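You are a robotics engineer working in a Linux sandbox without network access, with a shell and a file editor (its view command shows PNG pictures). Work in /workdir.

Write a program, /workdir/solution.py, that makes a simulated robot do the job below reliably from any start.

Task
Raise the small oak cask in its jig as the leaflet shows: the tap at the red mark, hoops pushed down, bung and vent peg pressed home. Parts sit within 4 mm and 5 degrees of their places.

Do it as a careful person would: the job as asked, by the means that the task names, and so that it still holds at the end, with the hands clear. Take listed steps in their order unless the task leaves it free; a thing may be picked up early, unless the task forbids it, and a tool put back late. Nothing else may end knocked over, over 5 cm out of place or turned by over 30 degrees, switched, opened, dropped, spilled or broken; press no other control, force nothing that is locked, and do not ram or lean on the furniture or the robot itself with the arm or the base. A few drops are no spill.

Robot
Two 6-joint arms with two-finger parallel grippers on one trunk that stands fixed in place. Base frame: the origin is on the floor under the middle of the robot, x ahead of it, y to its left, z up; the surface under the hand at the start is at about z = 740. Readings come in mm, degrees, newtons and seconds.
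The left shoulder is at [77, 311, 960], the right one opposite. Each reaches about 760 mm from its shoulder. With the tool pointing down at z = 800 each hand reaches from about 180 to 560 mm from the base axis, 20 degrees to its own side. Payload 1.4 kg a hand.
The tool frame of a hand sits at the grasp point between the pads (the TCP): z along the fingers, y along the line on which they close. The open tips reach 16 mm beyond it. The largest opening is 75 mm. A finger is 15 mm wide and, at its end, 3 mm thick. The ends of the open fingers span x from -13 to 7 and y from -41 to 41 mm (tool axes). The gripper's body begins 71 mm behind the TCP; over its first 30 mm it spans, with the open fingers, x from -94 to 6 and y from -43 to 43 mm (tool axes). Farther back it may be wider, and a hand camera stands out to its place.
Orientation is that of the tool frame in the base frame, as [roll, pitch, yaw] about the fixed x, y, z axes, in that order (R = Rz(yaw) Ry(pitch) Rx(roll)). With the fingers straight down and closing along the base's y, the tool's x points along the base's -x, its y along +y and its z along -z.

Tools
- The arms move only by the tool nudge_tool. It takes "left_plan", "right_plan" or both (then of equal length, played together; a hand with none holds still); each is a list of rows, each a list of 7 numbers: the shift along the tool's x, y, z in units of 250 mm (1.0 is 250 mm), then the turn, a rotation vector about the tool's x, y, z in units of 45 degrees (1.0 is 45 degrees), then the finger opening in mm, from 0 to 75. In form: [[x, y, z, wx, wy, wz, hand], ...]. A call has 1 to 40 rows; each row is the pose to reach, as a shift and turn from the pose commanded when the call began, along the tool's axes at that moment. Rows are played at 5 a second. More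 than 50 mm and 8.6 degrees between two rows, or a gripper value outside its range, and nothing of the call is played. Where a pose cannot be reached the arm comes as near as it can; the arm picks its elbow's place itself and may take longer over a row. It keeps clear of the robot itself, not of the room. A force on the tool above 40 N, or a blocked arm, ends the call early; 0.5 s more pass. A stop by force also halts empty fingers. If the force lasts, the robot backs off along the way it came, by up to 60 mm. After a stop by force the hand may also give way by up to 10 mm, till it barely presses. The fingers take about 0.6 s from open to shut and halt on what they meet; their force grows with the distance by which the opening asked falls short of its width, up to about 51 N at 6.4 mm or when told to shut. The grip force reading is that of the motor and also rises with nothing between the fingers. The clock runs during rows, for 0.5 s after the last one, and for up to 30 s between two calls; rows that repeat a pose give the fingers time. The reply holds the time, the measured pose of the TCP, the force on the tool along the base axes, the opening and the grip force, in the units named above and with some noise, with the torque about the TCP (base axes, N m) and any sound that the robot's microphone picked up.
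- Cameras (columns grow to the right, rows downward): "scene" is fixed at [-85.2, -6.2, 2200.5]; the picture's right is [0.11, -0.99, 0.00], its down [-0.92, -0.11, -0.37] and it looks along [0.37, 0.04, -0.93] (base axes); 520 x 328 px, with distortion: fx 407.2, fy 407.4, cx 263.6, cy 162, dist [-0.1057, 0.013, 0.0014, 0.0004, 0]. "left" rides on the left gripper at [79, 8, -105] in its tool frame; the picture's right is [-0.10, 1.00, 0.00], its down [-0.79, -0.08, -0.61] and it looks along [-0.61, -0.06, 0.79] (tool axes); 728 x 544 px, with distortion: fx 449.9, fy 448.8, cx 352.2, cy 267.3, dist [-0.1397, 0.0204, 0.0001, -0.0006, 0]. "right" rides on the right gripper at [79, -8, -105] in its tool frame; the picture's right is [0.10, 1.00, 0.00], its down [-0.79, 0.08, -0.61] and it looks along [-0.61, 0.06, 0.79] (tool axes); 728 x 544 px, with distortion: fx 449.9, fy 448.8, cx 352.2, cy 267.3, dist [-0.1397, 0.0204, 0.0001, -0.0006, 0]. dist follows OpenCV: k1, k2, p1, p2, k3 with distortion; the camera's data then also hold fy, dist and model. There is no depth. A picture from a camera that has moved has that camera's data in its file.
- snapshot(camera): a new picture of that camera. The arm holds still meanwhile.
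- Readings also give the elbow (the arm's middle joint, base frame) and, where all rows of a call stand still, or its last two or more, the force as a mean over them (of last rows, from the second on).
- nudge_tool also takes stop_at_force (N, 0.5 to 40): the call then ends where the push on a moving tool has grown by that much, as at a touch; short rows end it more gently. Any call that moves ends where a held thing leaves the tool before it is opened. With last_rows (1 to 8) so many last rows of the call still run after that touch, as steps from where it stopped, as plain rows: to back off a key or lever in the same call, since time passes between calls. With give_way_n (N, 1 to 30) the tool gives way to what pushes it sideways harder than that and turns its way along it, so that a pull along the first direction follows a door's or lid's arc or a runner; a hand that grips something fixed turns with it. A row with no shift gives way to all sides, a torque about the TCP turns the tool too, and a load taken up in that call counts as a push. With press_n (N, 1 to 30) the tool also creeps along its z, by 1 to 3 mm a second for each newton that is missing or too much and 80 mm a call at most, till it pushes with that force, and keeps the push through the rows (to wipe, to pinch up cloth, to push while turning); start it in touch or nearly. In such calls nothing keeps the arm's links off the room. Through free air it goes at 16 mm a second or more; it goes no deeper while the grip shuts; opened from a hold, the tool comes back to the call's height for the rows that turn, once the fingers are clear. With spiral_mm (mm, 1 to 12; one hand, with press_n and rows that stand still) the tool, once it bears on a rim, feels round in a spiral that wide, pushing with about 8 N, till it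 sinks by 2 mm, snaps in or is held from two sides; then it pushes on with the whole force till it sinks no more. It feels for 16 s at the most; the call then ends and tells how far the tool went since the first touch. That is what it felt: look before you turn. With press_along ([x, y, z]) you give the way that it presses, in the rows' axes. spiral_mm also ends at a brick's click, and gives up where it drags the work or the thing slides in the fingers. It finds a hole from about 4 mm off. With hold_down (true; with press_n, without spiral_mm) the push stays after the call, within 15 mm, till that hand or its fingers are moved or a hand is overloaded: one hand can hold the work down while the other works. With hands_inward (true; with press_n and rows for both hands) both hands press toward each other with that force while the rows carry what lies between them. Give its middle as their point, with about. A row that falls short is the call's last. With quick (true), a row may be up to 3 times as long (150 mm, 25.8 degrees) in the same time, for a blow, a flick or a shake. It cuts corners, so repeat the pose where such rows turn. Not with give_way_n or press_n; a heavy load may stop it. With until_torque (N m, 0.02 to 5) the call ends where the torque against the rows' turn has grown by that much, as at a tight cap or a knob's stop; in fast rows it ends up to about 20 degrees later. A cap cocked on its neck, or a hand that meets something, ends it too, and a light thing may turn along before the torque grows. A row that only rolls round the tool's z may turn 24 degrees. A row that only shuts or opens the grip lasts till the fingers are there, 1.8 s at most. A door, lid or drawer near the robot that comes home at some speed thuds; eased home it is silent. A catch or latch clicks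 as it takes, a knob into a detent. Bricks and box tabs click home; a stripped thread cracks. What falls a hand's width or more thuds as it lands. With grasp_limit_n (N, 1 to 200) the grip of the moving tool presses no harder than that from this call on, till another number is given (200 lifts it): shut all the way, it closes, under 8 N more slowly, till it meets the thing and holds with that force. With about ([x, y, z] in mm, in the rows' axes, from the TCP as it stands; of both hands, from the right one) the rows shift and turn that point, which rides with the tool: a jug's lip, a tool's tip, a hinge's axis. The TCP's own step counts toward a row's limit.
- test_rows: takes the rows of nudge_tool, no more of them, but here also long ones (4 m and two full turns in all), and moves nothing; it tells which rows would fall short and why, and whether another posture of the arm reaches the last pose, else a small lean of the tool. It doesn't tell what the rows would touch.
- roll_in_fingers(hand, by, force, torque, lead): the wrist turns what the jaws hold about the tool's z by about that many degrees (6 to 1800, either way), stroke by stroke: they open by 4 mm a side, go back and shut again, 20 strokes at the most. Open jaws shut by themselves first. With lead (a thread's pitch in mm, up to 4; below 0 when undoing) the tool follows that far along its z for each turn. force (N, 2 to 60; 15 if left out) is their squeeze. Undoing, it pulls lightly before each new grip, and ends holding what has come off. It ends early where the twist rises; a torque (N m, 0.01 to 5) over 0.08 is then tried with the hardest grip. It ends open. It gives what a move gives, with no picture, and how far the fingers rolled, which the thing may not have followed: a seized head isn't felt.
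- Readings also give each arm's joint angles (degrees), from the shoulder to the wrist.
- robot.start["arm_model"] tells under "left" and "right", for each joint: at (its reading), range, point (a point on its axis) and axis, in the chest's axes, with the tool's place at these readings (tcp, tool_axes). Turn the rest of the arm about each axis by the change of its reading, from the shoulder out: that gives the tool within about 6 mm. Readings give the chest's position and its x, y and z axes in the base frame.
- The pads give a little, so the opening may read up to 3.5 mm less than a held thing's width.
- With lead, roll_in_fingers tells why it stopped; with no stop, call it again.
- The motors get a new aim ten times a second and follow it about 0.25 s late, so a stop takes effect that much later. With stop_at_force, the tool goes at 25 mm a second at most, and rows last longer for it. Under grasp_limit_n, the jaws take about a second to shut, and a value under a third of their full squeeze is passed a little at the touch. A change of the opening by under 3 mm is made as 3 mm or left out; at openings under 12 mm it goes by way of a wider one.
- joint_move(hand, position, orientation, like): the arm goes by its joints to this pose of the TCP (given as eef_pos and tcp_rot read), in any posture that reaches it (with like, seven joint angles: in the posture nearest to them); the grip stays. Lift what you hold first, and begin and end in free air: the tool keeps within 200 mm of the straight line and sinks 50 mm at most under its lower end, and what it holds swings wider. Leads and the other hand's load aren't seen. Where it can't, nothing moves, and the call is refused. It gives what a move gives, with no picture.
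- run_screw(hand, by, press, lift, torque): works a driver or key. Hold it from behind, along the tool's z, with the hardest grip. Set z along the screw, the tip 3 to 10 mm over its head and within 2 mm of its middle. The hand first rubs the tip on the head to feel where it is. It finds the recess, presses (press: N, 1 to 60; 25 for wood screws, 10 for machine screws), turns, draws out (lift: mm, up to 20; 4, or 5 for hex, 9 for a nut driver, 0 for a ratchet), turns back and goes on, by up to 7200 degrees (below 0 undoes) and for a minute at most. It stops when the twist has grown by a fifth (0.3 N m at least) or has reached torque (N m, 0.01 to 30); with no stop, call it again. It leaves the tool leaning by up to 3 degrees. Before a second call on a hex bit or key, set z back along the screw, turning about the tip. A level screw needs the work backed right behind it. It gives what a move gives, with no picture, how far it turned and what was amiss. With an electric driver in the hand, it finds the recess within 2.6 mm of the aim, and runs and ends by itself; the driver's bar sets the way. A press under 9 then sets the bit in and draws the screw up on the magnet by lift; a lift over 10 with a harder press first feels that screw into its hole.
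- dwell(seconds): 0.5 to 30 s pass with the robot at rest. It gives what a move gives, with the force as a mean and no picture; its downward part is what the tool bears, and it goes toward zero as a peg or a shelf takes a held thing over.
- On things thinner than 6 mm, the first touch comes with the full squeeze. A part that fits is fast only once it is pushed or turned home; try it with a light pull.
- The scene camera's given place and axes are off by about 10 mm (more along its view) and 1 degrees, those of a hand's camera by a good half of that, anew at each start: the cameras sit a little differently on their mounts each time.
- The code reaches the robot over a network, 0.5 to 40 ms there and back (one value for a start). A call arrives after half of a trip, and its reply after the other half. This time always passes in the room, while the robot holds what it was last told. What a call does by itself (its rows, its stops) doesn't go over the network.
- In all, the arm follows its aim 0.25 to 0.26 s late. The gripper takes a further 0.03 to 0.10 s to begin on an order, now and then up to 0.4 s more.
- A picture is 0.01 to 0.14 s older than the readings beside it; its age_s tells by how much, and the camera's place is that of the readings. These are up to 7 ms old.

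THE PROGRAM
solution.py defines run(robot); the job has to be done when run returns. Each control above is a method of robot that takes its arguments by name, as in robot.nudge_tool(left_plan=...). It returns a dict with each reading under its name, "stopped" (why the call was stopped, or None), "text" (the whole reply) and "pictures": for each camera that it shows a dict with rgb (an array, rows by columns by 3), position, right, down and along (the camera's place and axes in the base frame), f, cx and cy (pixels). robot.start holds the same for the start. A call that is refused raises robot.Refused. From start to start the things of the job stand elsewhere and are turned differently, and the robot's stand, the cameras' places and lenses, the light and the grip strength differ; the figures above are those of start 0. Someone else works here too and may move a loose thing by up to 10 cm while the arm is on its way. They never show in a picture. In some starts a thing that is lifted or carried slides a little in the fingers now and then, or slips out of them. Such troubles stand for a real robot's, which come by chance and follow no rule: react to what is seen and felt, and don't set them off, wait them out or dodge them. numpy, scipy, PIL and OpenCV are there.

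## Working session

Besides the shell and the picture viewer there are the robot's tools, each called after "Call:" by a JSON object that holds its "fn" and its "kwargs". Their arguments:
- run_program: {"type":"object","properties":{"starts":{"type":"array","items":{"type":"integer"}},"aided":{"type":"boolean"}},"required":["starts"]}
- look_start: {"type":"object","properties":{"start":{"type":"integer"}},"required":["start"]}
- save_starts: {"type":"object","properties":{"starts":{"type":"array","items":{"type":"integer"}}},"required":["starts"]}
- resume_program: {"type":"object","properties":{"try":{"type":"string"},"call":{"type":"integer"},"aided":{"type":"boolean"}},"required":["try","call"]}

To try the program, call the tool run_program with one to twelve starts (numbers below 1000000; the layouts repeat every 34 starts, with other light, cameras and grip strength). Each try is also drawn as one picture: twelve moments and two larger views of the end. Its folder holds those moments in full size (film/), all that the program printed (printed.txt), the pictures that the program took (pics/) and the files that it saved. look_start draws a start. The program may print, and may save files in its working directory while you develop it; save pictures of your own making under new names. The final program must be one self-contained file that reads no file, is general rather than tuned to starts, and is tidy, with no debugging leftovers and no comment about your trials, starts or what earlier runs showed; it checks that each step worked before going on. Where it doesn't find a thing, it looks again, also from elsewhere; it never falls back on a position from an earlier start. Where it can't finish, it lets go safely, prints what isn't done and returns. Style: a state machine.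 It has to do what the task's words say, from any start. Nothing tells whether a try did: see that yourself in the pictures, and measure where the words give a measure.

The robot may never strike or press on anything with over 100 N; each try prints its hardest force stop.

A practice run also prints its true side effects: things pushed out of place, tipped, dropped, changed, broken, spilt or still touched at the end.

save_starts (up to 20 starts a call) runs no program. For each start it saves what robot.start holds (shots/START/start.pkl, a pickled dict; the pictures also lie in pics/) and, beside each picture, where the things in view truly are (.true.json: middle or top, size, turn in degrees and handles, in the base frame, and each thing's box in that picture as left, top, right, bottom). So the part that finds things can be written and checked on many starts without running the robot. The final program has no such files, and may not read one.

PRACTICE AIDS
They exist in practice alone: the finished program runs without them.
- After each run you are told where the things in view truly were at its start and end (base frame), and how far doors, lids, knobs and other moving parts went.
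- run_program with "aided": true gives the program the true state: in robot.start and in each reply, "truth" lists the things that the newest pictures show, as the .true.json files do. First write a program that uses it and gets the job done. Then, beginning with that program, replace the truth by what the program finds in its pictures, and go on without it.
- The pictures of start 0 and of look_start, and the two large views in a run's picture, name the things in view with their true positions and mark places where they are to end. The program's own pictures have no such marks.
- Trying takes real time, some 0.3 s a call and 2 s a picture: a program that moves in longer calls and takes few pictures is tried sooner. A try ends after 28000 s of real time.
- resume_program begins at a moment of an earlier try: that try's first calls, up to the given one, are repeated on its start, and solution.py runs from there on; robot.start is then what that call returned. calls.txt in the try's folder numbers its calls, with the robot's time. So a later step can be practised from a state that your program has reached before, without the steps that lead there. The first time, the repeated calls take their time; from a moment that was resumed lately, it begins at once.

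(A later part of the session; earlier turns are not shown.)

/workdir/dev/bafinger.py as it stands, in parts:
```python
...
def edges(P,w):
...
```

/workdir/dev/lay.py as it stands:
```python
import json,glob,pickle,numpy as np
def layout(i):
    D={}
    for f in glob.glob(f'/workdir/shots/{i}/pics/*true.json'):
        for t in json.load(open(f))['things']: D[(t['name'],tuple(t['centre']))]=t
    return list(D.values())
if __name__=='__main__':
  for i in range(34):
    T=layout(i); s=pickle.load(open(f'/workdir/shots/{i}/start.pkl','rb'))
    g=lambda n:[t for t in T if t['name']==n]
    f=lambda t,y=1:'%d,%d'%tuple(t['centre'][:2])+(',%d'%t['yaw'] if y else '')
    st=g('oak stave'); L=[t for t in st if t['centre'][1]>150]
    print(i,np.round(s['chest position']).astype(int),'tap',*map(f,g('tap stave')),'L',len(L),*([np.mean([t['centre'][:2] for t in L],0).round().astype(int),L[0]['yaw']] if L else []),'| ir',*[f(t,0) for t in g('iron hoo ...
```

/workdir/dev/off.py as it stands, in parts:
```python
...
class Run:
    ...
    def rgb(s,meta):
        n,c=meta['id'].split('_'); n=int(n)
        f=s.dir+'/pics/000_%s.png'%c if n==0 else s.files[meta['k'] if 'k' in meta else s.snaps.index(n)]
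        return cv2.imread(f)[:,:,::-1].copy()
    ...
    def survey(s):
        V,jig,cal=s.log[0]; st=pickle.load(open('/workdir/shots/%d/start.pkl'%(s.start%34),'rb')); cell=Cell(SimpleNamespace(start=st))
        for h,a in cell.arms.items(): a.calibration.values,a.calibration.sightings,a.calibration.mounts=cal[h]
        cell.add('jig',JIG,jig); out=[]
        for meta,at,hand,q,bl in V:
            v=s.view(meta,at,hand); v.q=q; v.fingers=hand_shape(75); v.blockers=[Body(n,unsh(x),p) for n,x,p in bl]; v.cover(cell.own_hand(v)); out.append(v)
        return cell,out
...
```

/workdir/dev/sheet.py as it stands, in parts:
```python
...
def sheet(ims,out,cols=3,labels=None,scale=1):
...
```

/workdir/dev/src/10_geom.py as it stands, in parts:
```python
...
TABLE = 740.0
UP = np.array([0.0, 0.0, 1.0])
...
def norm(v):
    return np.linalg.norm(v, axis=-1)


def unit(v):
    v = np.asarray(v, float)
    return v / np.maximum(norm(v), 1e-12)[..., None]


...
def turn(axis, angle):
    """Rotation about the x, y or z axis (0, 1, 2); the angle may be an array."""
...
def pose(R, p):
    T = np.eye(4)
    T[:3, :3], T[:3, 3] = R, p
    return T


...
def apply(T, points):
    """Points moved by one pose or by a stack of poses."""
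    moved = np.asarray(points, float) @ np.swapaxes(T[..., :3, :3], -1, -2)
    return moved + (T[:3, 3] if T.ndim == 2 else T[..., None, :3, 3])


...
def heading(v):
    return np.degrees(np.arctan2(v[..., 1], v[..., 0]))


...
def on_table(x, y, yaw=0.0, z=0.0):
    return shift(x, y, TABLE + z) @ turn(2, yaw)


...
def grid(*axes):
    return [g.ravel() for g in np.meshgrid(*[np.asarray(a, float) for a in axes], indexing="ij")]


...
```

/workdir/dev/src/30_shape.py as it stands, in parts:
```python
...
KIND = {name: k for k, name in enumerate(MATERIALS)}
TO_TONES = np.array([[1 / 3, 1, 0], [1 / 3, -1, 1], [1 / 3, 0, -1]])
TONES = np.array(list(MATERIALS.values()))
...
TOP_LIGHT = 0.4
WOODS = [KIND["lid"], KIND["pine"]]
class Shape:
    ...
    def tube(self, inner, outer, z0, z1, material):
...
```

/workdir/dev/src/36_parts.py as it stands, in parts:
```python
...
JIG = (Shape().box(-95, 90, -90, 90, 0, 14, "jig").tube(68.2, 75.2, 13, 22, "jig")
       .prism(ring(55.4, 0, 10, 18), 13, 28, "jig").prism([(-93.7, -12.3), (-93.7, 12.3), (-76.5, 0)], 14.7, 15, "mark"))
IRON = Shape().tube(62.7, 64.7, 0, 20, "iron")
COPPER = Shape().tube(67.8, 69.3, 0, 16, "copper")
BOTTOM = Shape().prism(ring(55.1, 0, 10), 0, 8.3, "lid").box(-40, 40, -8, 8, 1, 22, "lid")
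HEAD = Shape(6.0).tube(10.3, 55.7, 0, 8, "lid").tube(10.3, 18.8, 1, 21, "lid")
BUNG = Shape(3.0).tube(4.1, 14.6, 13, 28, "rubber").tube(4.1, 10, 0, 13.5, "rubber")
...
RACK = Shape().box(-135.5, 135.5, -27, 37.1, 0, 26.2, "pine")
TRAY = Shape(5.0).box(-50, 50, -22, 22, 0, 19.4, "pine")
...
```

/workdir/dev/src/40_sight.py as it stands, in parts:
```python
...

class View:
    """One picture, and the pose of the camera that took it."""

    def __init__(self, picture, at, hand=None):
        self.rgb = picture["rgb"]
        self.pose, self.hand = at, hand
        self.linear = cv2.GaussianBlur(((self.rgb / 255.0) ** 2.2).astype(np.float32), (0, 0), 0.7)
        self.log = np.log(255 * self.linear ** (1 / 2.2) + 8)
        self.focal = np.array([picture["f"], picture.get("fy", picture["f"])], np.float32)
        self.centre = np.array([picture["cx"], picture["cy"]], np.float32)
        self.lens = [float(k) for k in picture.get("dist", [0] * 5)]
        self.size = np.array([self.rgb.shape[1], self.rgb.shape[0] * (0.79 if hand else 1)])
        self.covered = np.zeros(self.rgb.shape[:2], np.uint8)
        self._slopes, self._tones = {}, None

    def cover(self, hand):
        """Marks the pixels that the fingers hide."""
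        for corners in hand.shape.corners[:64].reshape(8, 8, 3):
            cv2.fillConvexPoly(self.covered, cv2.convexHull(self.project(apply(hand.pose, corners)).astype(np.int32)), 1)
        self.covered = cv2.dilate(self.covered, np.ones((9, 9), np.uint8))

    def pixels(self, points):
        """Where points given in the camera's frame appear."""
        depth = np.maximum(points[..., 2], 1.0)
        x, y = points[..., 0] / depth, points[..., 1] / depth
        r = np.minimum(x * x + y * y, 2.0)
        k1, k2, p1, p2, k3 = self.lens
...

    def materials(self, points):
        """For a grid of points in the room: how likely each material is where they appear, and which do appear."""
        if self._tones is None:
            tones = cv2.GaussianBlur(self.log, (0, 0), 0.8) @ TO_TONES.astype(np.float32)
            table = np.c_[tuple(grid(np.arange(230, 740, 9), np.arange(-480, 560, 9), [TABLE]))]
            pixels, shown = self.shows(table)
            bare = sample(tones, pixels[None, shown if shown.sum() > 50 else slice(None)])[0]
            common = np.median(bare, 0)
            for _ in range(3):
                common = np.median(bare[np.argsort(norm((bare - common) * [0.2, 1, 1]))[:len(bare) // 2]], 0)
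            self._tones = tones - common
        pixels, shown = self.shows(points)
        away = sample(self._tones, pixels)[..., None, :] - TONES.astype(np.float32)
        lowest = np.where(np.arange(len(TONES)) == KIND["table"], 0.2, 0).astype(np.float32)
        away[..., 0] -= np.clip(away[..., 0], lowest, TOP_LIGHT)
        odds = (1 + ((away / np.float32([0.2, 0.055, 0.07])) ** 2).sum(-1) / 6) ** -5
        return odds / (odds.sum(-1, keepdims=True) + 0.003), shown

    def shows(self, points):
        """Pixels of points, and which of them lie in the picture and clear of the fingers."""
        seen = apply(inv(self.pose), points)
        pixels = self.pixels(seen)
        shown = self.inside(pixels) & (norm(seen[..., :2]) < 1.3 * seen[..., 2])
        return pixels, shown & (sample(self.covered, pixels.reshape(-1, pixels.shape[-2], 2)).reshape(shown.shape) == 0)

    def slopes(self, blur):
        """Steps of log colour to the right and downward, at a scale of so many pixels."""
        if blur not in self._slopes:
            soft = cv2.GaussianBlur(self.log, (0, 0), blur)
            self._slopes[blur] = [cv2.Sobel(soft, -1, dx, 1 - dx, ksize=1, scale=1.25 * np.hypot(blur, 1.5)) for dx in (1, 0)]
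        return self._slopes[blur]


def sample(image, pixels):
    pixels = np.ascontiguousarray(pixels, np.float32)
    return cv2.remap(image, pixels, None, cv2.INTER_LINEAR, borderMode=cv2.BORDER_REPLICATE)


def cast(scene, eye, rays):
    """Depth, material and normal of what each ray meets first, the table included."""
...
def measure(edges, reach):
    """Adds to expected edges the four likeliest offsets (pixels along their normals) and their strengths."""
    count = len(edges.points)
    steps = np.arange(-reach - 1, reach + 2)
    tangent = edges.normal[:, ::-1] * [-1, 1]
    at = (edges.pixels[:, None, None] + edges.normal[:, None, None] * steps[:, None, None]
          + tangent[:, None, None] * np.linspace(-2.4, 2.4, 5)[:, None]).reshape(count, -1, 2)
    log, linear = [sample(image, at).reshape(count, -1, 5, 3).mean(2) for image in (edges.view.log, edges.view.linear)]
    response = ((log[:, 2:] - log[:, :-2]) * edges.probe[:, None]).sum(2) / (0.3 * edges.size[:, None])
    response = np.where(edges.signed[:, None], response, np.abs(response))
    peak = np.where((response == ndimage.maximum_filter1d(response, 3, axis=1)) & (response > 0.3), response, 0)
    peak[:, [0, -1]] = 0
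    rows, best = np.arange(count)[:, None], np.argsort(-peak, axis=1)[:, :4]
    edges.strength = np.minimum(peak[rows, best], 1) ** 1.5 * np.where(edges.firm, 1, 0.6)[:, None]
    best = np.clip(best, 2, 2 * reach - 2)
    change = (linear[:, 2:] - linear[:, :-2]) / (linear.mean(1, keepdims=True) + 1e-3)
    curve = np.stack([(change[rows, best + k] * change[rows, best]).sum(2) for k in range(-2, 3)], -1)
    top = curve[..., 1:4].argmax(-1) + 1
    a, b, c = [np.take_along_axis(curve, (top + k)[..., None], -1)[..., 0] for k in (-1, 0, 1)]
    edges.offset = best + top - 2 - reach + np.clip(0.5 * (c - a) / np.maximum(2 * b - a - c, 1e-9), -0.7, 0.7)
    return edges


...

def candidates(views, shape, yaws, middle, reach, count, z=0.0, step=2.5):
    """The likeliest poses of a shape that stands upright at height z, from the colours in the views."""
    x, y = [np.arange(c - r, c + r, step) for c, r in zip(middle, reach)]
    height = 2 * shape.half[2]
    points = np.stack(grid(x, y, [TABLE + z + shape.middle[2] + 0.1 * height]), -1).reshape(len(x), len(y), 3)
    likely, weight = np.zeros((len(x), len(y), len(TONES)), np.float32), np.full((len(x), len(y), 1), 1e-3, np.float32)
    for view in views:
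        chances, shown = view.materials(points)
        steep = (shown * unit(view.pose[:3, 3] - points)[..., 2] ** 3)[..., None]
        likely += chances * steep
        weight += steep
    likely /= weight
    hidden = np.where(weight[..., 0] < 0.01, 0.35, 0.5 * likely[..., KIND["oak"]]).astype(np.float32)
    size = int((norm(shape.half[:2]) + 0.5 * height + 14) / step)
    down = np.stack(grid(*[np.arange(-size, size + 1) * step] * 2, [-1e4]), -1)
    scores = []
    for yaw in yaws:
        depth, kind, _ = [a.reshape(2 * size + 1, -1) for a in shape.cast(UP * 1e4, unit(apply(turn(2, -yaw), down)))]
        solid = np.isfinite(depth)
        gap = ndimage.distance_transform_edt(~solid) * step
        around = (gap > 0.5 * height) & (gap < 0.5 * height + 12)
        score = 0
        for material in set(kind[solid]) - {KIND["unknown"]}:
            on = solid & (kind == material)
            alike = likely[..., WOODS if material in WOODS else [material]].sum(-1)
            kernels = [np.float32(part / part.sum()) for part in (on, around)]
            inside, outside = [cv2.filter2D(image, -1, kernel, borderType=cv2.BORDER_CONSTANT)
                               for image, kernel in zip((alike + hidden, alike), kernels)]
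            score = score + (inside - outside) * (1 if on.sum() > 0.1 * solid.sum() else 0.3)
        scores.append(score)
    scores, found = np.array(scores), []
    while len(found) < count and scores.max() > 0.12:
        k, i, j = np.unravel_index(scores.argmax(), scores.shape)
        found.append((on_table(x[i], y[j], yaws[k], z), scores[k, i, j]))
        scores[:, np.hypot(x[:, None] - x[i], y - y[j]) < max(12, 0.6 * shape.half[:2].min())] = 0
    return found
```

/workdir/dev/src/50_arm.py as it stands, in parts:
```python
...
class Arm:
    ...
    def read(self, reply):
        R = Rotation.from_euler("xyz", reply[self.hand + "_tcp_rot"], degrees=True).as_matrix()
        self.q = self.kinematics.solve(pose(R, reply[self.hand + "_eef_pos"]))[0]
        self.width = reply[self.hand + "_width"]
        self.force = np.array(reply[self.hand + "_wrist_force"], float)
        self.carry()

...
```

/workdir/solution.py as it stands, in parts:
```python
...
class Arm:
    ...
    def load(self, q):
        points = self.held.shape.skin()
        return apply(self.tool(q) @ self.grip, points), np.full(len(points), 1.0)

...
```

View /workdir/pics/a.png

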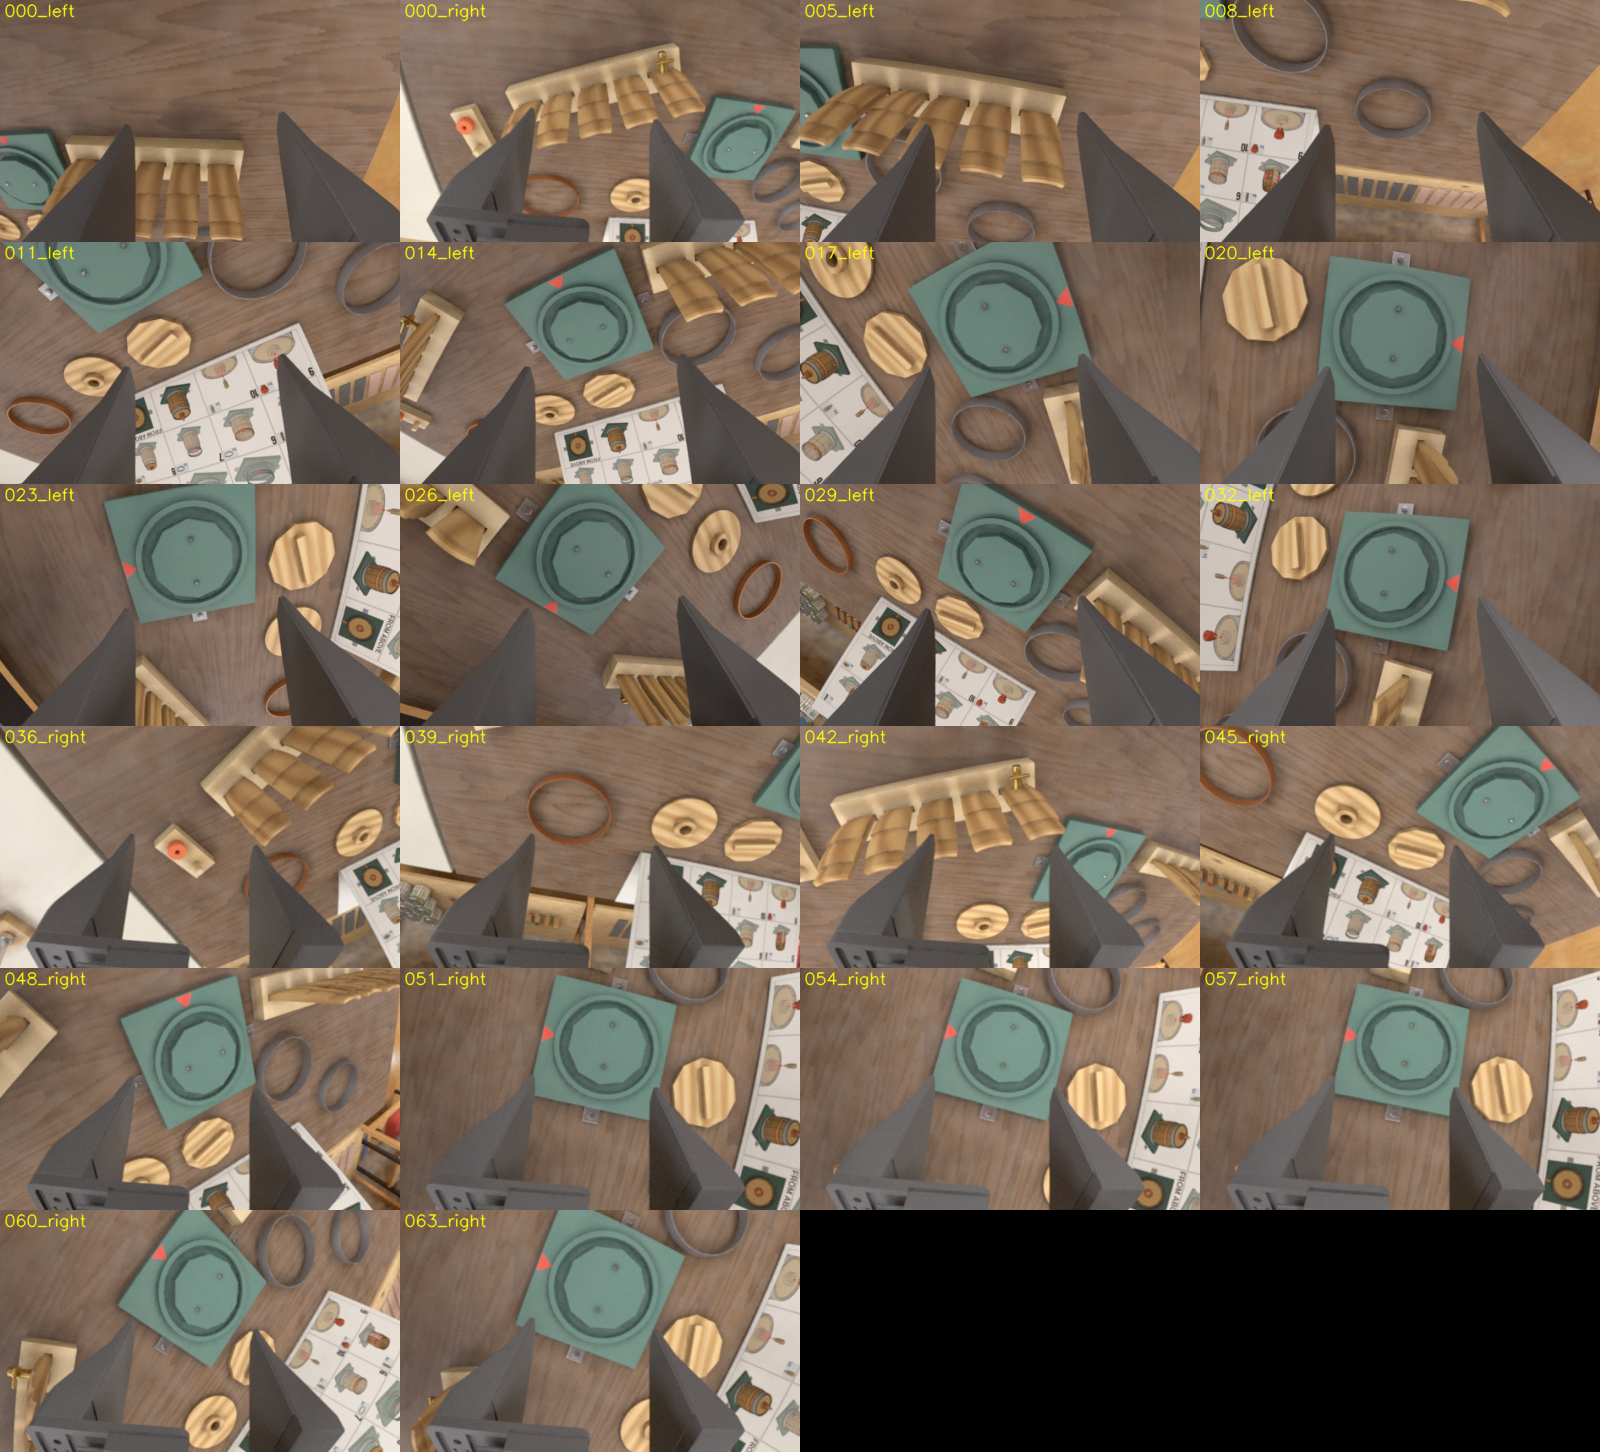

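```bash
cd /workdir/dev; python - <<'E'
p='src/40_sight.py'; s=open(p).read()
a=s.index('class View:'); b=s.index('    def cover(self, hand):')
s=s[:a]+'''class View:
    """One picture, and the pose of the camera that took it."""

    def __init__(self, picture, at, hand=None):
        self.rgb = picture["rgb"]
        self.pose, self.hand = at, hand
        self.focal = np.array([picture["f"], picture.get("fy", picture["f"])], np.float32)
        self.centre = np.array([picture["cx"], picture["cy"]], np.float32)
        self.lens = [float(k) for k in picture.get("dist", [0] * 5)]
        self.size = np.array([self.rgb.shape[1], self.rgb.shape[0] * (0.79 if hand else 1)])
        self.covered = np.zeros(self.rgb.shape[:2], np.uint8)

    @lru_cache(8)
    def light(self):
        """The picture in linear light, and its logarithm."""
        linear = cv2.GaussianBlur(cv2.LUT(self.rgb, np.float32(np.linspace(0, 1, 256) ** 2.2)), (0, 0), 0.7)
        return linear, cv2.log(255 * cv2.pow(linear, 1 / 2.2) + 8)

'''+s[b:]
a=s.index('    def materials(self, points):'); b=s.index('    def shows(self, points):')
s=s[:a]+'''    @lru_cache(40)
    def materials(self):
        """How likely each material is at each pixel (0 to 255); a hand camera's picture is halved for this."""
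        tones = self.light()[1] @ TO_TONES.astype(np.float32)
        pixels, shown = self.shows(np.stack(grid(np.arange(230, 740, 9), np.arange(-480, 560, 9), [TABLE]), -1))
        bare = sample(tones, pixels[None, shown if shown.sum() > 50 else slice(None)])[0]
        common = np.median(bare, 0)
        for _ in range(3):
            common = np.median(bare[np.argsort(norm((bare - common) * [0.2, 1, 1]))[:len(bare) // 2]], 0)
        tones = (cv2.pyrDown(tones) if self.hand else tones) - common
        odds = []
        for kind, tone in enumerate(np.float32(TONES)):
            away = tones - tone
            away[..., 0] -= np.clip(away[..., 0], 0.2 * (kind == KIND["table"]), TOP_LIGHT)
            odds.append(cv2.pow(1 + (away * away) @ np.float32([0.2, 0.055, 0.07]) ** -2 / 6, -5))
        return np.uint8(255 * np.array(odds) / (sum(odds) + 0.003))

    def chance(self, kinds, pixels):
        """How likely it is that the pixels show one of some materials."""
        return sample(self.materials()[kinds].sum(0, np.float32), pixels / (2 if self.hand else 1)) / 255

'''+s[b:]
a=s.index('    def slopes(self, blur):'); b=s.index('def sample(image')
s=s[:a]+'''    @lru_cache(8)
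    def slopes(self, blur):
        """Steps of log colour to the right and downward, at a scale of so many pixels."""
        soft = cv2.GaussianBlur(self.light()[1], (0, 0), blur)
        return [cv2.Sobel(soft, -1, dx, 1 - dx, ksize=1, scale=1.25 * np.hypot(blur, 1.5)) for dx in (1, 0)]


'''+s[b:]
s=s.replace("log, linear = [sample(image, at).reshape(count, -1, 5, 3).mean(2) for image in (edges.view.log, edges.view.linear)]","linear, log = [sample(image, at).reshape(count, -1, 5, 3).mean(2) for image in edges.view.light()]")
a=s.index('def candidates(')
s=s[:a]+'''def candidates(views, shape, yaws, middle, reach, count, z=0.0, step=2.5):
    """The likeliest poses of a shape that stands upright at height z, from the colours in the views."""
    x, y = [np.arange(c - r, c + r, step) for c, r in zip(middle, reach)]
    height = 2 * shape.half[2]
    points = np.stack(grid(x, y, [TABLE + z + shape.middle[2] + 0.1 * height]), -1).reshape(len(x), len(y), 3)
    kinds = sorted({*shape.kinds, *(tube[4] for tube in shape.tubes)} - {KIND["unknown"]})
    likely, weight = np.zeros((len(kinds) + 1, len(x), len(y))), np.full((len(x), len(y)), 1e-3)
    for view in views:
        pixels, shown = view.shows(points)
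        steep = shown * unit(view.pose[:3, 3] - points)[..., 2] ** 3
        likely += [steep * view.chance(WOODS if kind in WOODS else [kind], pixels) for kind in kinds + [KIND["oak"]]]
        weight += steep
    likely = np.float32(likely / weight)
    hidden = np.float32(np.where(weight < 0.01, 0.35, 0.5 * likely[-1]))
    size = int((norm(shape.half[:2]) + 0.5 * height + 14) / step)
    down = np.stack(grid(*[np.arange(-size, size + 1) * step] * 2, [-1e4]), -1)
    scores = []
    for yaw in yaws:
        depth, kind, _ = [a.reshape(2 * size + 1, -1) for a in shape.cast(UP * 1e4, unit(apply(turn(2, -yaw), down)))]
        solid = np.isfinite(depth)
        gap = ndimage.distance_transform_edt(~solid) * step
        around = np.minimum(gap / (0.5 * height), 1) * (gap < 0.5 * height + 12)
        score = 0
        for material, alike in zip(kinds, likely):
            on = solid & (kind == material)
            inside, outside = [cv2.filter2D(image, -1, np.float32(part / max(part.sum(), 1)), borderType=cv2.BORDER_CONSTANT)
                               for image, part in ((alike + hidden, on), (alike, around))]
            score = score + (inside - outside) * (1 if on.sum() > 0.1 * solid.sum() else 0.3)
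        scores.append(score)
    scores, found = np.array(scores), []
    while len(found) < count and scores.max() > 0.12:
        k, i, j = np.unravel_index(scores.argmax(), scores.shape)
        found.append((on_table(x[i], y[j], yaws[k], z), scores[k, i, j]))
        scores[:, np.hypot(x[:, None] - x[i], y - y[j]) < max(12, 0.6 * shape.half[:2].min())] = 0
    return found
'''
open(p,'w').write(s)
E
cat > /tmp/d.py <<'E'
import sys; sys.path.insert(0,'/workdir/dev')
from off import *
from lay import layout
for n in sys.argv[1:]:
    r=Run(n); cell,V=r.survey(); t=time.time(); [v.materials() for v in V]; print('mat',time.time()-t)
    print([(t['name'][:8],t['centre'][:2],t['yaw']) for t in layout(r.start%34) if 'stave' not in t['name']])
    for nm,sh,yaws,z in (('jig',JIG,np.arange(-180,180,6),0),('rack',RACK,np.arange(-180,0,4),0),('iron',IRON,[0],0),('copper',COPPER,[0],0),('bottom',BOTTOM,[0],0),('head',HEAD,[0],0),('bung',BUNG,[0],7),('tray',TRAY,np.arange(-180,0,10),0)):
        t=time.time(); c=candidates(V,sh,yaws,(530,50),(330,600),4,z,step=4 if nm in('jig','rack') else 2.5); print(nm,[(int(T[0,3]),int(T[1,3]),int(heading(T[:,0])),round(float(s),2)) for T,s in c],round(time.time()-t,1))
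ims=[]
for k in (1,3,7,12):
    m=V[k].materials(); ims.append(np.uint8(np.clip(np.tensordot(m/255.,np.array([[40,40,40],[0,255,0],[0,0,255],[200,255,255],[255,255,200],[0,140,200],[0,255,255],[255,0,0],[0,80,255],[255,0,255],[120,0,60],[255,255,255]]),(0,0)),0,255)))
    ims.append(gam(V[k].rgb[::2,::2,::-1]))
sheet(ims,'/workdir/pics/a.png',4)
E
python /tmp/d.py 008_start0 008_start2 008_start1
```

```text
mat 0.4485156536102295
[('iron hoo', [601.0, 271.0], -75.0), ('iron hoo', [625.0, 475.0], -108.0), ('copper h', [702.0, -276.0], -114.0), ('cask bot', [641.0, 84.0], -83.0), ('cask hea', [581.0, -72.0], -94.0), ('rubber b', [505.0, -397.0], -121.0)]
jig [(492, 86, 0, 1.09), (476, 138, 36, 0.53), (472, 34, -36, 0.51), (548, 86, -180, 0.5)] 0.7
rack [(344, -106, -72, 0.67), (412, 406, -108, 0.65), (352, -126, -72, 0.6), (340, -86, -72, 0.6)] 0.3
iron [(632, 475, 0, 0.4), (605, 270, 0, 0.4), (262, -482, 0, 0.34), (262, -442, 0, 0.3)] 0.3
copper [(702, -280, 0, 0.63), (267, -482, 0, 0.32), (267, -437, 0, 0.29), (267, -395, 0, 0.26)] 0.3
bottom [(640, 80, 0, 0.71), (577, -75, 0, 0.69), (390, 317, 0, 0.49), (322, -22, 0, 0.48)] 0.3
head [(580, -75, 0, 0.74), (640, 80, 0, 0.7), (392, 322, 0, 0.46), (322, -27, 0, 0.46)] 0.3
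bung [(507, -405, 0, 0.89), (515, -415, 0, 0.57), (455, 457, 0, 0.45), (437, 400, 0, 0.45)] 0.3
tray [(440, 495, -110, 0.62), (427, 460, -110, 0.61), (410, 412, -110, 0.6), (432, 472, -110, 0.59)] 0.4
mat 0.4036681652069092
[('iron hoo', [606.0, 277.0], -114.0), ('iron hoo', [588.0, 530.0], -118.0), ('copper h', [606.0, -267.0], -100.0), ('cask bot', [705.0, 111.0], -88.0), ('cask hea', [649.0, -74.0], -83.0), ('rubber b', [440.0, -395.0], -113.0)]
jig [(528, 74, 0, 1.1), (512, 22, -36, 0.54), (512, 126, 36, 0.52), (584, 74, -180, 0.49)] 0.7
rack [(428, -194, -88, 0.68), (412, 306, -84, 0.65), (428, -174, -88, 0.6), (428, -214, -88, 0.6)] 0.3
iron [(602, 260, 0, 0.42), (592, 515, 0, 0.4), (250, -487, 0, 0.26), (262, -440, 0, 0.26)] 0.3
copper [(592, -285, 0, 0.6), (267, -457, 0, 0.24), (232, -482, 0, 0.24), (267, -415, 0, 0.24)] 0.3
bottom [(695, 90, 0, 0.68), (635, -92, 0, 0.66), (417, 397, 0, 0.49), (447, -285, 0, 0.49)] 0.3
head [(635, -92, 0, 0.7), (695, 90, 0, 0.69), (447, -280, 0, 0.48), (420, 395, 0, 0.48)] 0.3
bung [(425, -415, 0, 0.91), (432, -425, 0, 0.49), (452, -302, 0, 0.45), (425, -402, 0, 0.43)] 0.3
tray [(425, -282, -90, 0.62), (450, -425, -20, 0.6), (397, 392, -80, 0.59), (425, -297, -90, 0.58)] 0.5
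mat 0.4129965305328369
[('iron hoo', [588.0, 255.0], -91.0), ('iron hoo', [714.0, 426.0], -113.0), ('copper h', [682.0, -282.0], -118.0), ('cask bot', [657.0, 61.0], -71.0), ('cask hea', [658.0, -85.0], -96.0), ('rubber b', [487.0, -424.0], -72.0)]
jig [(476, 86, 0, 1.1), (460, 138, 36, 0.53), (460, 34, -36, 0.52), (532, 86, -180, 0.5)] 0.7
rack [(376, -214, -68, 0.67), (428, 342, -92, 0.67), (428, 322, -92, 0.6), (384, -234, -68, 0.59)] 0.3
iron [(575, 252, 0, 0.4), (707, 425, 0, 0.35), (505, 350, 0, 0.23), (285, -472, 0, 0.22)] 0.3
copper [(670, -285, 0, 0.55), (525, 425, 0, 0.21), (205, -332, 0, 0.19), (277, -350, 0, 0.19)] 0.3
bottom [(642, 57, 0, 0.72), (640, -87, 0, 0.65), (435, 252, 0, 0.5), (420, -292, 0, 0.49)] 0.3
head [(642, 57, 0, 0.72), (642, -87, 0, 0.69), (422, -290, 0, 0.48), (435, 255, 0, 0.48)] 0.3
bung [(472, -425, 0, 0.8), (480, -435, 0, 0.48), (460, 450, 0, 0.44), (455, 397, 0, 0.43)] 0.3
tray [(432, 435, -100, 0.65), (402, -297, -70, 0.61), (427, 422, -90, 0.6), (492, -417, -160, 0.6)] 0.4
```

View /workdir/pics/a.png

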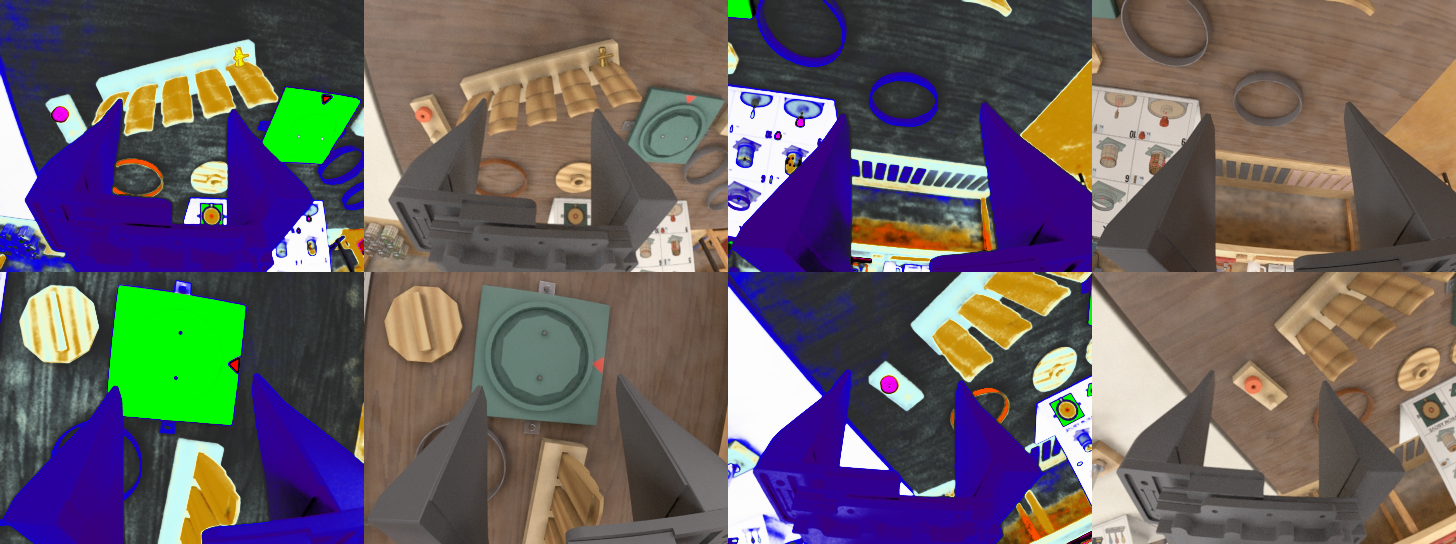

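```bash
cd /workdir; ls -l --time-style=full-iso runs/008_start*/fits.pkl runs/008_start*/solution.py runs/008_start*/film.png solution.py; python - <<'E'
import pickle,numpy as np
J=pickle.load(open('/workdir/dev/jigs.pkl','rb')); print(type(J)); print(np.round(np.array(list(J.values()) if isinstance(J,dict) else J)).astype(int).tolist())
E
python dev/lay.py | cut -c1-190
```

```text
-rw-r--r-- 1 agent agent 1335847 1970-01-01 00:00:00.000000000 +0000 runs/008_start0/film.png
-rw-r--r-- 1 agent agent  166656 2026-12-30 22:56:45.135384207 +0000 runs/008_start0/fits.pkl
-rw-r--r-- 1 agent agent   60899 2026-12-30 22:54:43.554921423 +0000 runs/008_start0/solution.py
-rw-r--r-- 1 agent agent 1458020 1970-01-01 00:00:00.000000000 +0000 runs/008_start1/film.png
-rw-r--r-- 1 agent agent  166656 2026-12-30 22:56:46.007795164 +0000 runs/008_start1/fits.pkl
-rw-r--r-- 1 agent agent   60899 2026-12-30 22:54:46.242636623 +0000 runs/008_start1/solution.py
-rw-r--r-- 1 agent agent 1535351 1970-01-01 00:00:00.000000000 +0000 runs/008_start2/film.png
-rw-r--r-- 1 agent agent  166656 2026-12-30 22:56:41.306595035 +0000 runs/008_start2/fits.pkl
-rw-r--r-- 1 agent agent   60899 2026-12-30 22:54:45.850342267 +0000 runs/008_start2/solution.py
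-rw-r--r-- 1 agent agent   60899 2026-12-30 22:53:24.114748748 +0000 solution.py
<class 'dict'>
[[506, 95, 0], [484, 92, 0], [534, 90, -1], [452, 19, 36], [527, 135, -2], [479, 65, 0], [540, 88, 0], [460, 95, 0], [593, 77, 0], [508, 82, 0], [473, 126, 0], [484, 68, 0], [455, 52, 21], [480, 84, 0], [523, 59, 2], [544, 56, 0], [488, 124, 0], [536, 158, 0], [546, 65, -1], [484, 98, 0], [533, 66, 0], [550, 167, 0], [473, 74, 0], [536, 92, 1], [463, 96, 0], [512, 72, 0], [478, 106, 0], [544, 125, 0], [503, 119, 0], [500, 86, 0], [509, 133, -2], [503, 88, 0], [479, 83, 0], [497, 113, 0]]
0 [  0   0 960] tap 304,-11,-73 L 5 [416 405] -110.0 | ir 601,271 625,475 bo 641,84,-83 he 581,-72 cu 702,-276 bu 505,-397,-121 
1 [  0   0 960] tap 343,-121,-69 L 5 [446 345] -94.0 | ir 588,255 714,426 bo 657,61,-71 he 658,-85 cu 682,-282 bu 487,-424,-72 
2 [  0   0 960] tap 424,-76,-87 L 5 [420 321] -82.0 | ir 606,277 588,530 bo 705,111,-88 he 649,-74 cu 606,-267 bu 440,-395,-113 
3 [  0   0 960] tap 322,-134,-63 L 5 [386 413] -103.0 | ir 628,291 638,482 bo 654,70,-86 he 626,-105 cu 638,-269 bu 601,-411,-118 
4 [  0   0 960] tap 451,-51,-94 L 5 [414 405] -93.0 | ir 668,310 571,543 bo 711,91,-86 he 578,-63 cu 648,-214 bu 427,-378,-98 
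5 [  0   0 960] tap 394,-88,-104 L 5 [417 406] -115.0 | ir 634,276 646,491 bo 655,110,-91 he 567,-63 cu 649,-265 bu 383,-389,-125 
6 [  0   0 960] tap 444,-46,-112 L 5 [396 347] -80.0 | ir 671,297 647,472 bo 687,49,-90 he 680,-96 cu 761,-291 bu 521,-414,-112 
7 [  0   0 960] tap 382,-99,-109 L 5 [431 325] -92.0 | ir 594,295 680,494 bo 639,74,-105 he 604,-117 cu 678,-308 bu 472,-407,-113 
8 [  0   0 960] tap 391,-133,-58 L 5 [472 340] -94.0 | ir 691,303 773,503 bo 742,24,-89 he 724,-130 cu 748,-306 bu 459,-405,-119 
9 [  0   0 960] tap 472,-117,-102 L 5 [429 362] -95.0 | ir 616,297 633,496 bo 640,76,-71 he 638,-88 cu 716,-269 bu 569,-423,-86 
10 [  0   0 960] tap 383,-104,-74 L 5 [415 326] -75.0 | ir 619,292 632,511 bo 637,83,-86 he 583,-98 cu 712,-281 bu 393,-448,-76 
11 [  0   0 960] tap 413,-113,-89 L 5 [431 414] -117.0 | ir 634,236 738,435 bo 653,78,-94 he 607,-106 cu 678,-292 bu 411,-448,-56 
12 [  0   0 960] tap 386,-106,-84 L 5 [388 415] -107.0 | ir 623,254 566,528 bo 634,43,-88 he 571,-90 cu 658,-305 bu 349,-419,-73 
13 [  0   0 960] tap 313,-14,-68 L 5 [361 384] -64.0 | ir 629,256 597,479 bo 638,22,-95 he 620,-110 cu 611,-272 bu 388,-300,-111 
14 [  0   0 960] tap 350,-60,-76 L 5 [440 387] -67.0 | ir 635,286 690,451 bo 646,72,-91 he 592,-75 cu 575,-271 bu 355,-424,-90 
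15 [  0   0 960] tap 395,-62,-87 L 5 [417 329] -84.0 | ir 674,265 666,477 bo 687,94,-76 he 615,-78 cu 738,-290 bu 444,-367,-100 
16 [  0   0 960] tap 396,-45,-89 L 5 [427 338] -59.0 | ir 629,244 739,440 bo 649,58,-89 he 642,-104 cu 656,-313 bu 351,-360,-125 
17 [  0   0 960] tap 389,41,-90 L 5 [406 419] -114.0 | ir 630,367 686,549 bo 695,138,-98 he 572,-70 cu 734,-255 bu 471,-304,-79 
18 [  0   0 960] tap 383,-69,-85 L 5 [393 389] -92.0 | ir 590,255 603,499 bo 701,63,-91 he 646,-89 cu 708,-285 bu 521,-433,-112 
19 [  0   0 960] tap 358,-92,-83 L 5 [465 402] -106.0 | ir 656,314 620,465 bo 656,133,-96 he 624,-84 cu 707,-283 bu 550,-435,-92 
20 [  0   0 960] tap 333,3,-60 L 5 [491 330] -117.0 | ir 686,316 697,489 bo 691,66,-100 he 660,-104 cu 694,-267 bu 574,-392,-84 
21 [  0   0 960] tap 438,-30,-101 L 5 [444 379] -105.0 | ir 641,329 659,551 bo 704,79,-100 he 617,-67 cu 655,-221 bu 428,-350,-70 
22 [  0   0 960] tap 403,-57,-116 L 5 [423 419] -65.0 | ir 634,287 691,461 bo 640,120,-99 he 592,-83 cu 693,-283 bu 451,-420,-93 
23 [  0   0 960] tap 410,-46,-63 L 5 [442 341] -93.0 | ir 612,267 681,509 bo 686,88,-76 he 693,-83 cu 744,-287 bu 462,-374,-101 
24 [  0   0 960] tap 346,-48,-78 L 5 [482 376] -82.0 | ir 640,295 684,487 bo 655,82,-95 he 595,-72 cu 666,-290 bu 472,-380,-126 
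25 [  0   0 960] tap 395,-52,-70 L 5 [388 343] -86.0 | ir 625,264 552,462 bo 657,30,-93 he 620,-108 cu 637,-271 bu 477,-459,-60 
26 [  0   0 960] tap 328,-103,-72 L 5 [435 363] -105.0 | ir 642,281 656,471 bo 635,125,-95 he 554,-75 cu 577,-268 bu 366,-401,-111 
27 [  0   0 960] tap 410,-93,-84 L 5 [466 313] -116.0 | ir 657,291 665,479 bo 694,46,-95 he 681,-96 cu 747,-260 bu 532,-338,-103 
28 [  0   0 960] tap 393,-71,-116 L 5 [425 371] -99.0 | ir 601,322 667,520 bo 644,140,-88 he 627,-71 cu 667,-261 bu 364,-373,-83 
29 [  0   0 960] tap 305,-101,-77 L 5 [473 348] -101.0 | ir 630,305 680,467 bo 635,77,-84 he 613,-107 cu 654,-304 bu 469,-425,-52 
30 [  0   0 960] tap 464,-60,-119 L 5 [407 345] -74.0 | ir 597,286 641,471 bo 645,100,-86 he 637,-122 cu 668,-284 bu 380,-393,-104 
31 [  0   0 960] tap 438,-56,-89 L 5 [392 325] -63.0 | ir 635,288 649,465 bo 636,59,-82 he 574,-117 cu 694,-296 bu 498,-338,-99 
32 [  0   0 960] tap 347,-50,-92 L 5 [441 402] -80.0 | ir 636,242 677,435 bo 649,46,-104 he 622,-98 cu 693,-272 bu 413,-357,-122 
33 [  0   0 960] tap 372,-48,-99 L 5 [416 401] -58.0 | ir 627,263 687,437 bo 638,59,-74 he 633,-120 cu 613,-275 bu 404,-377,-105 
```

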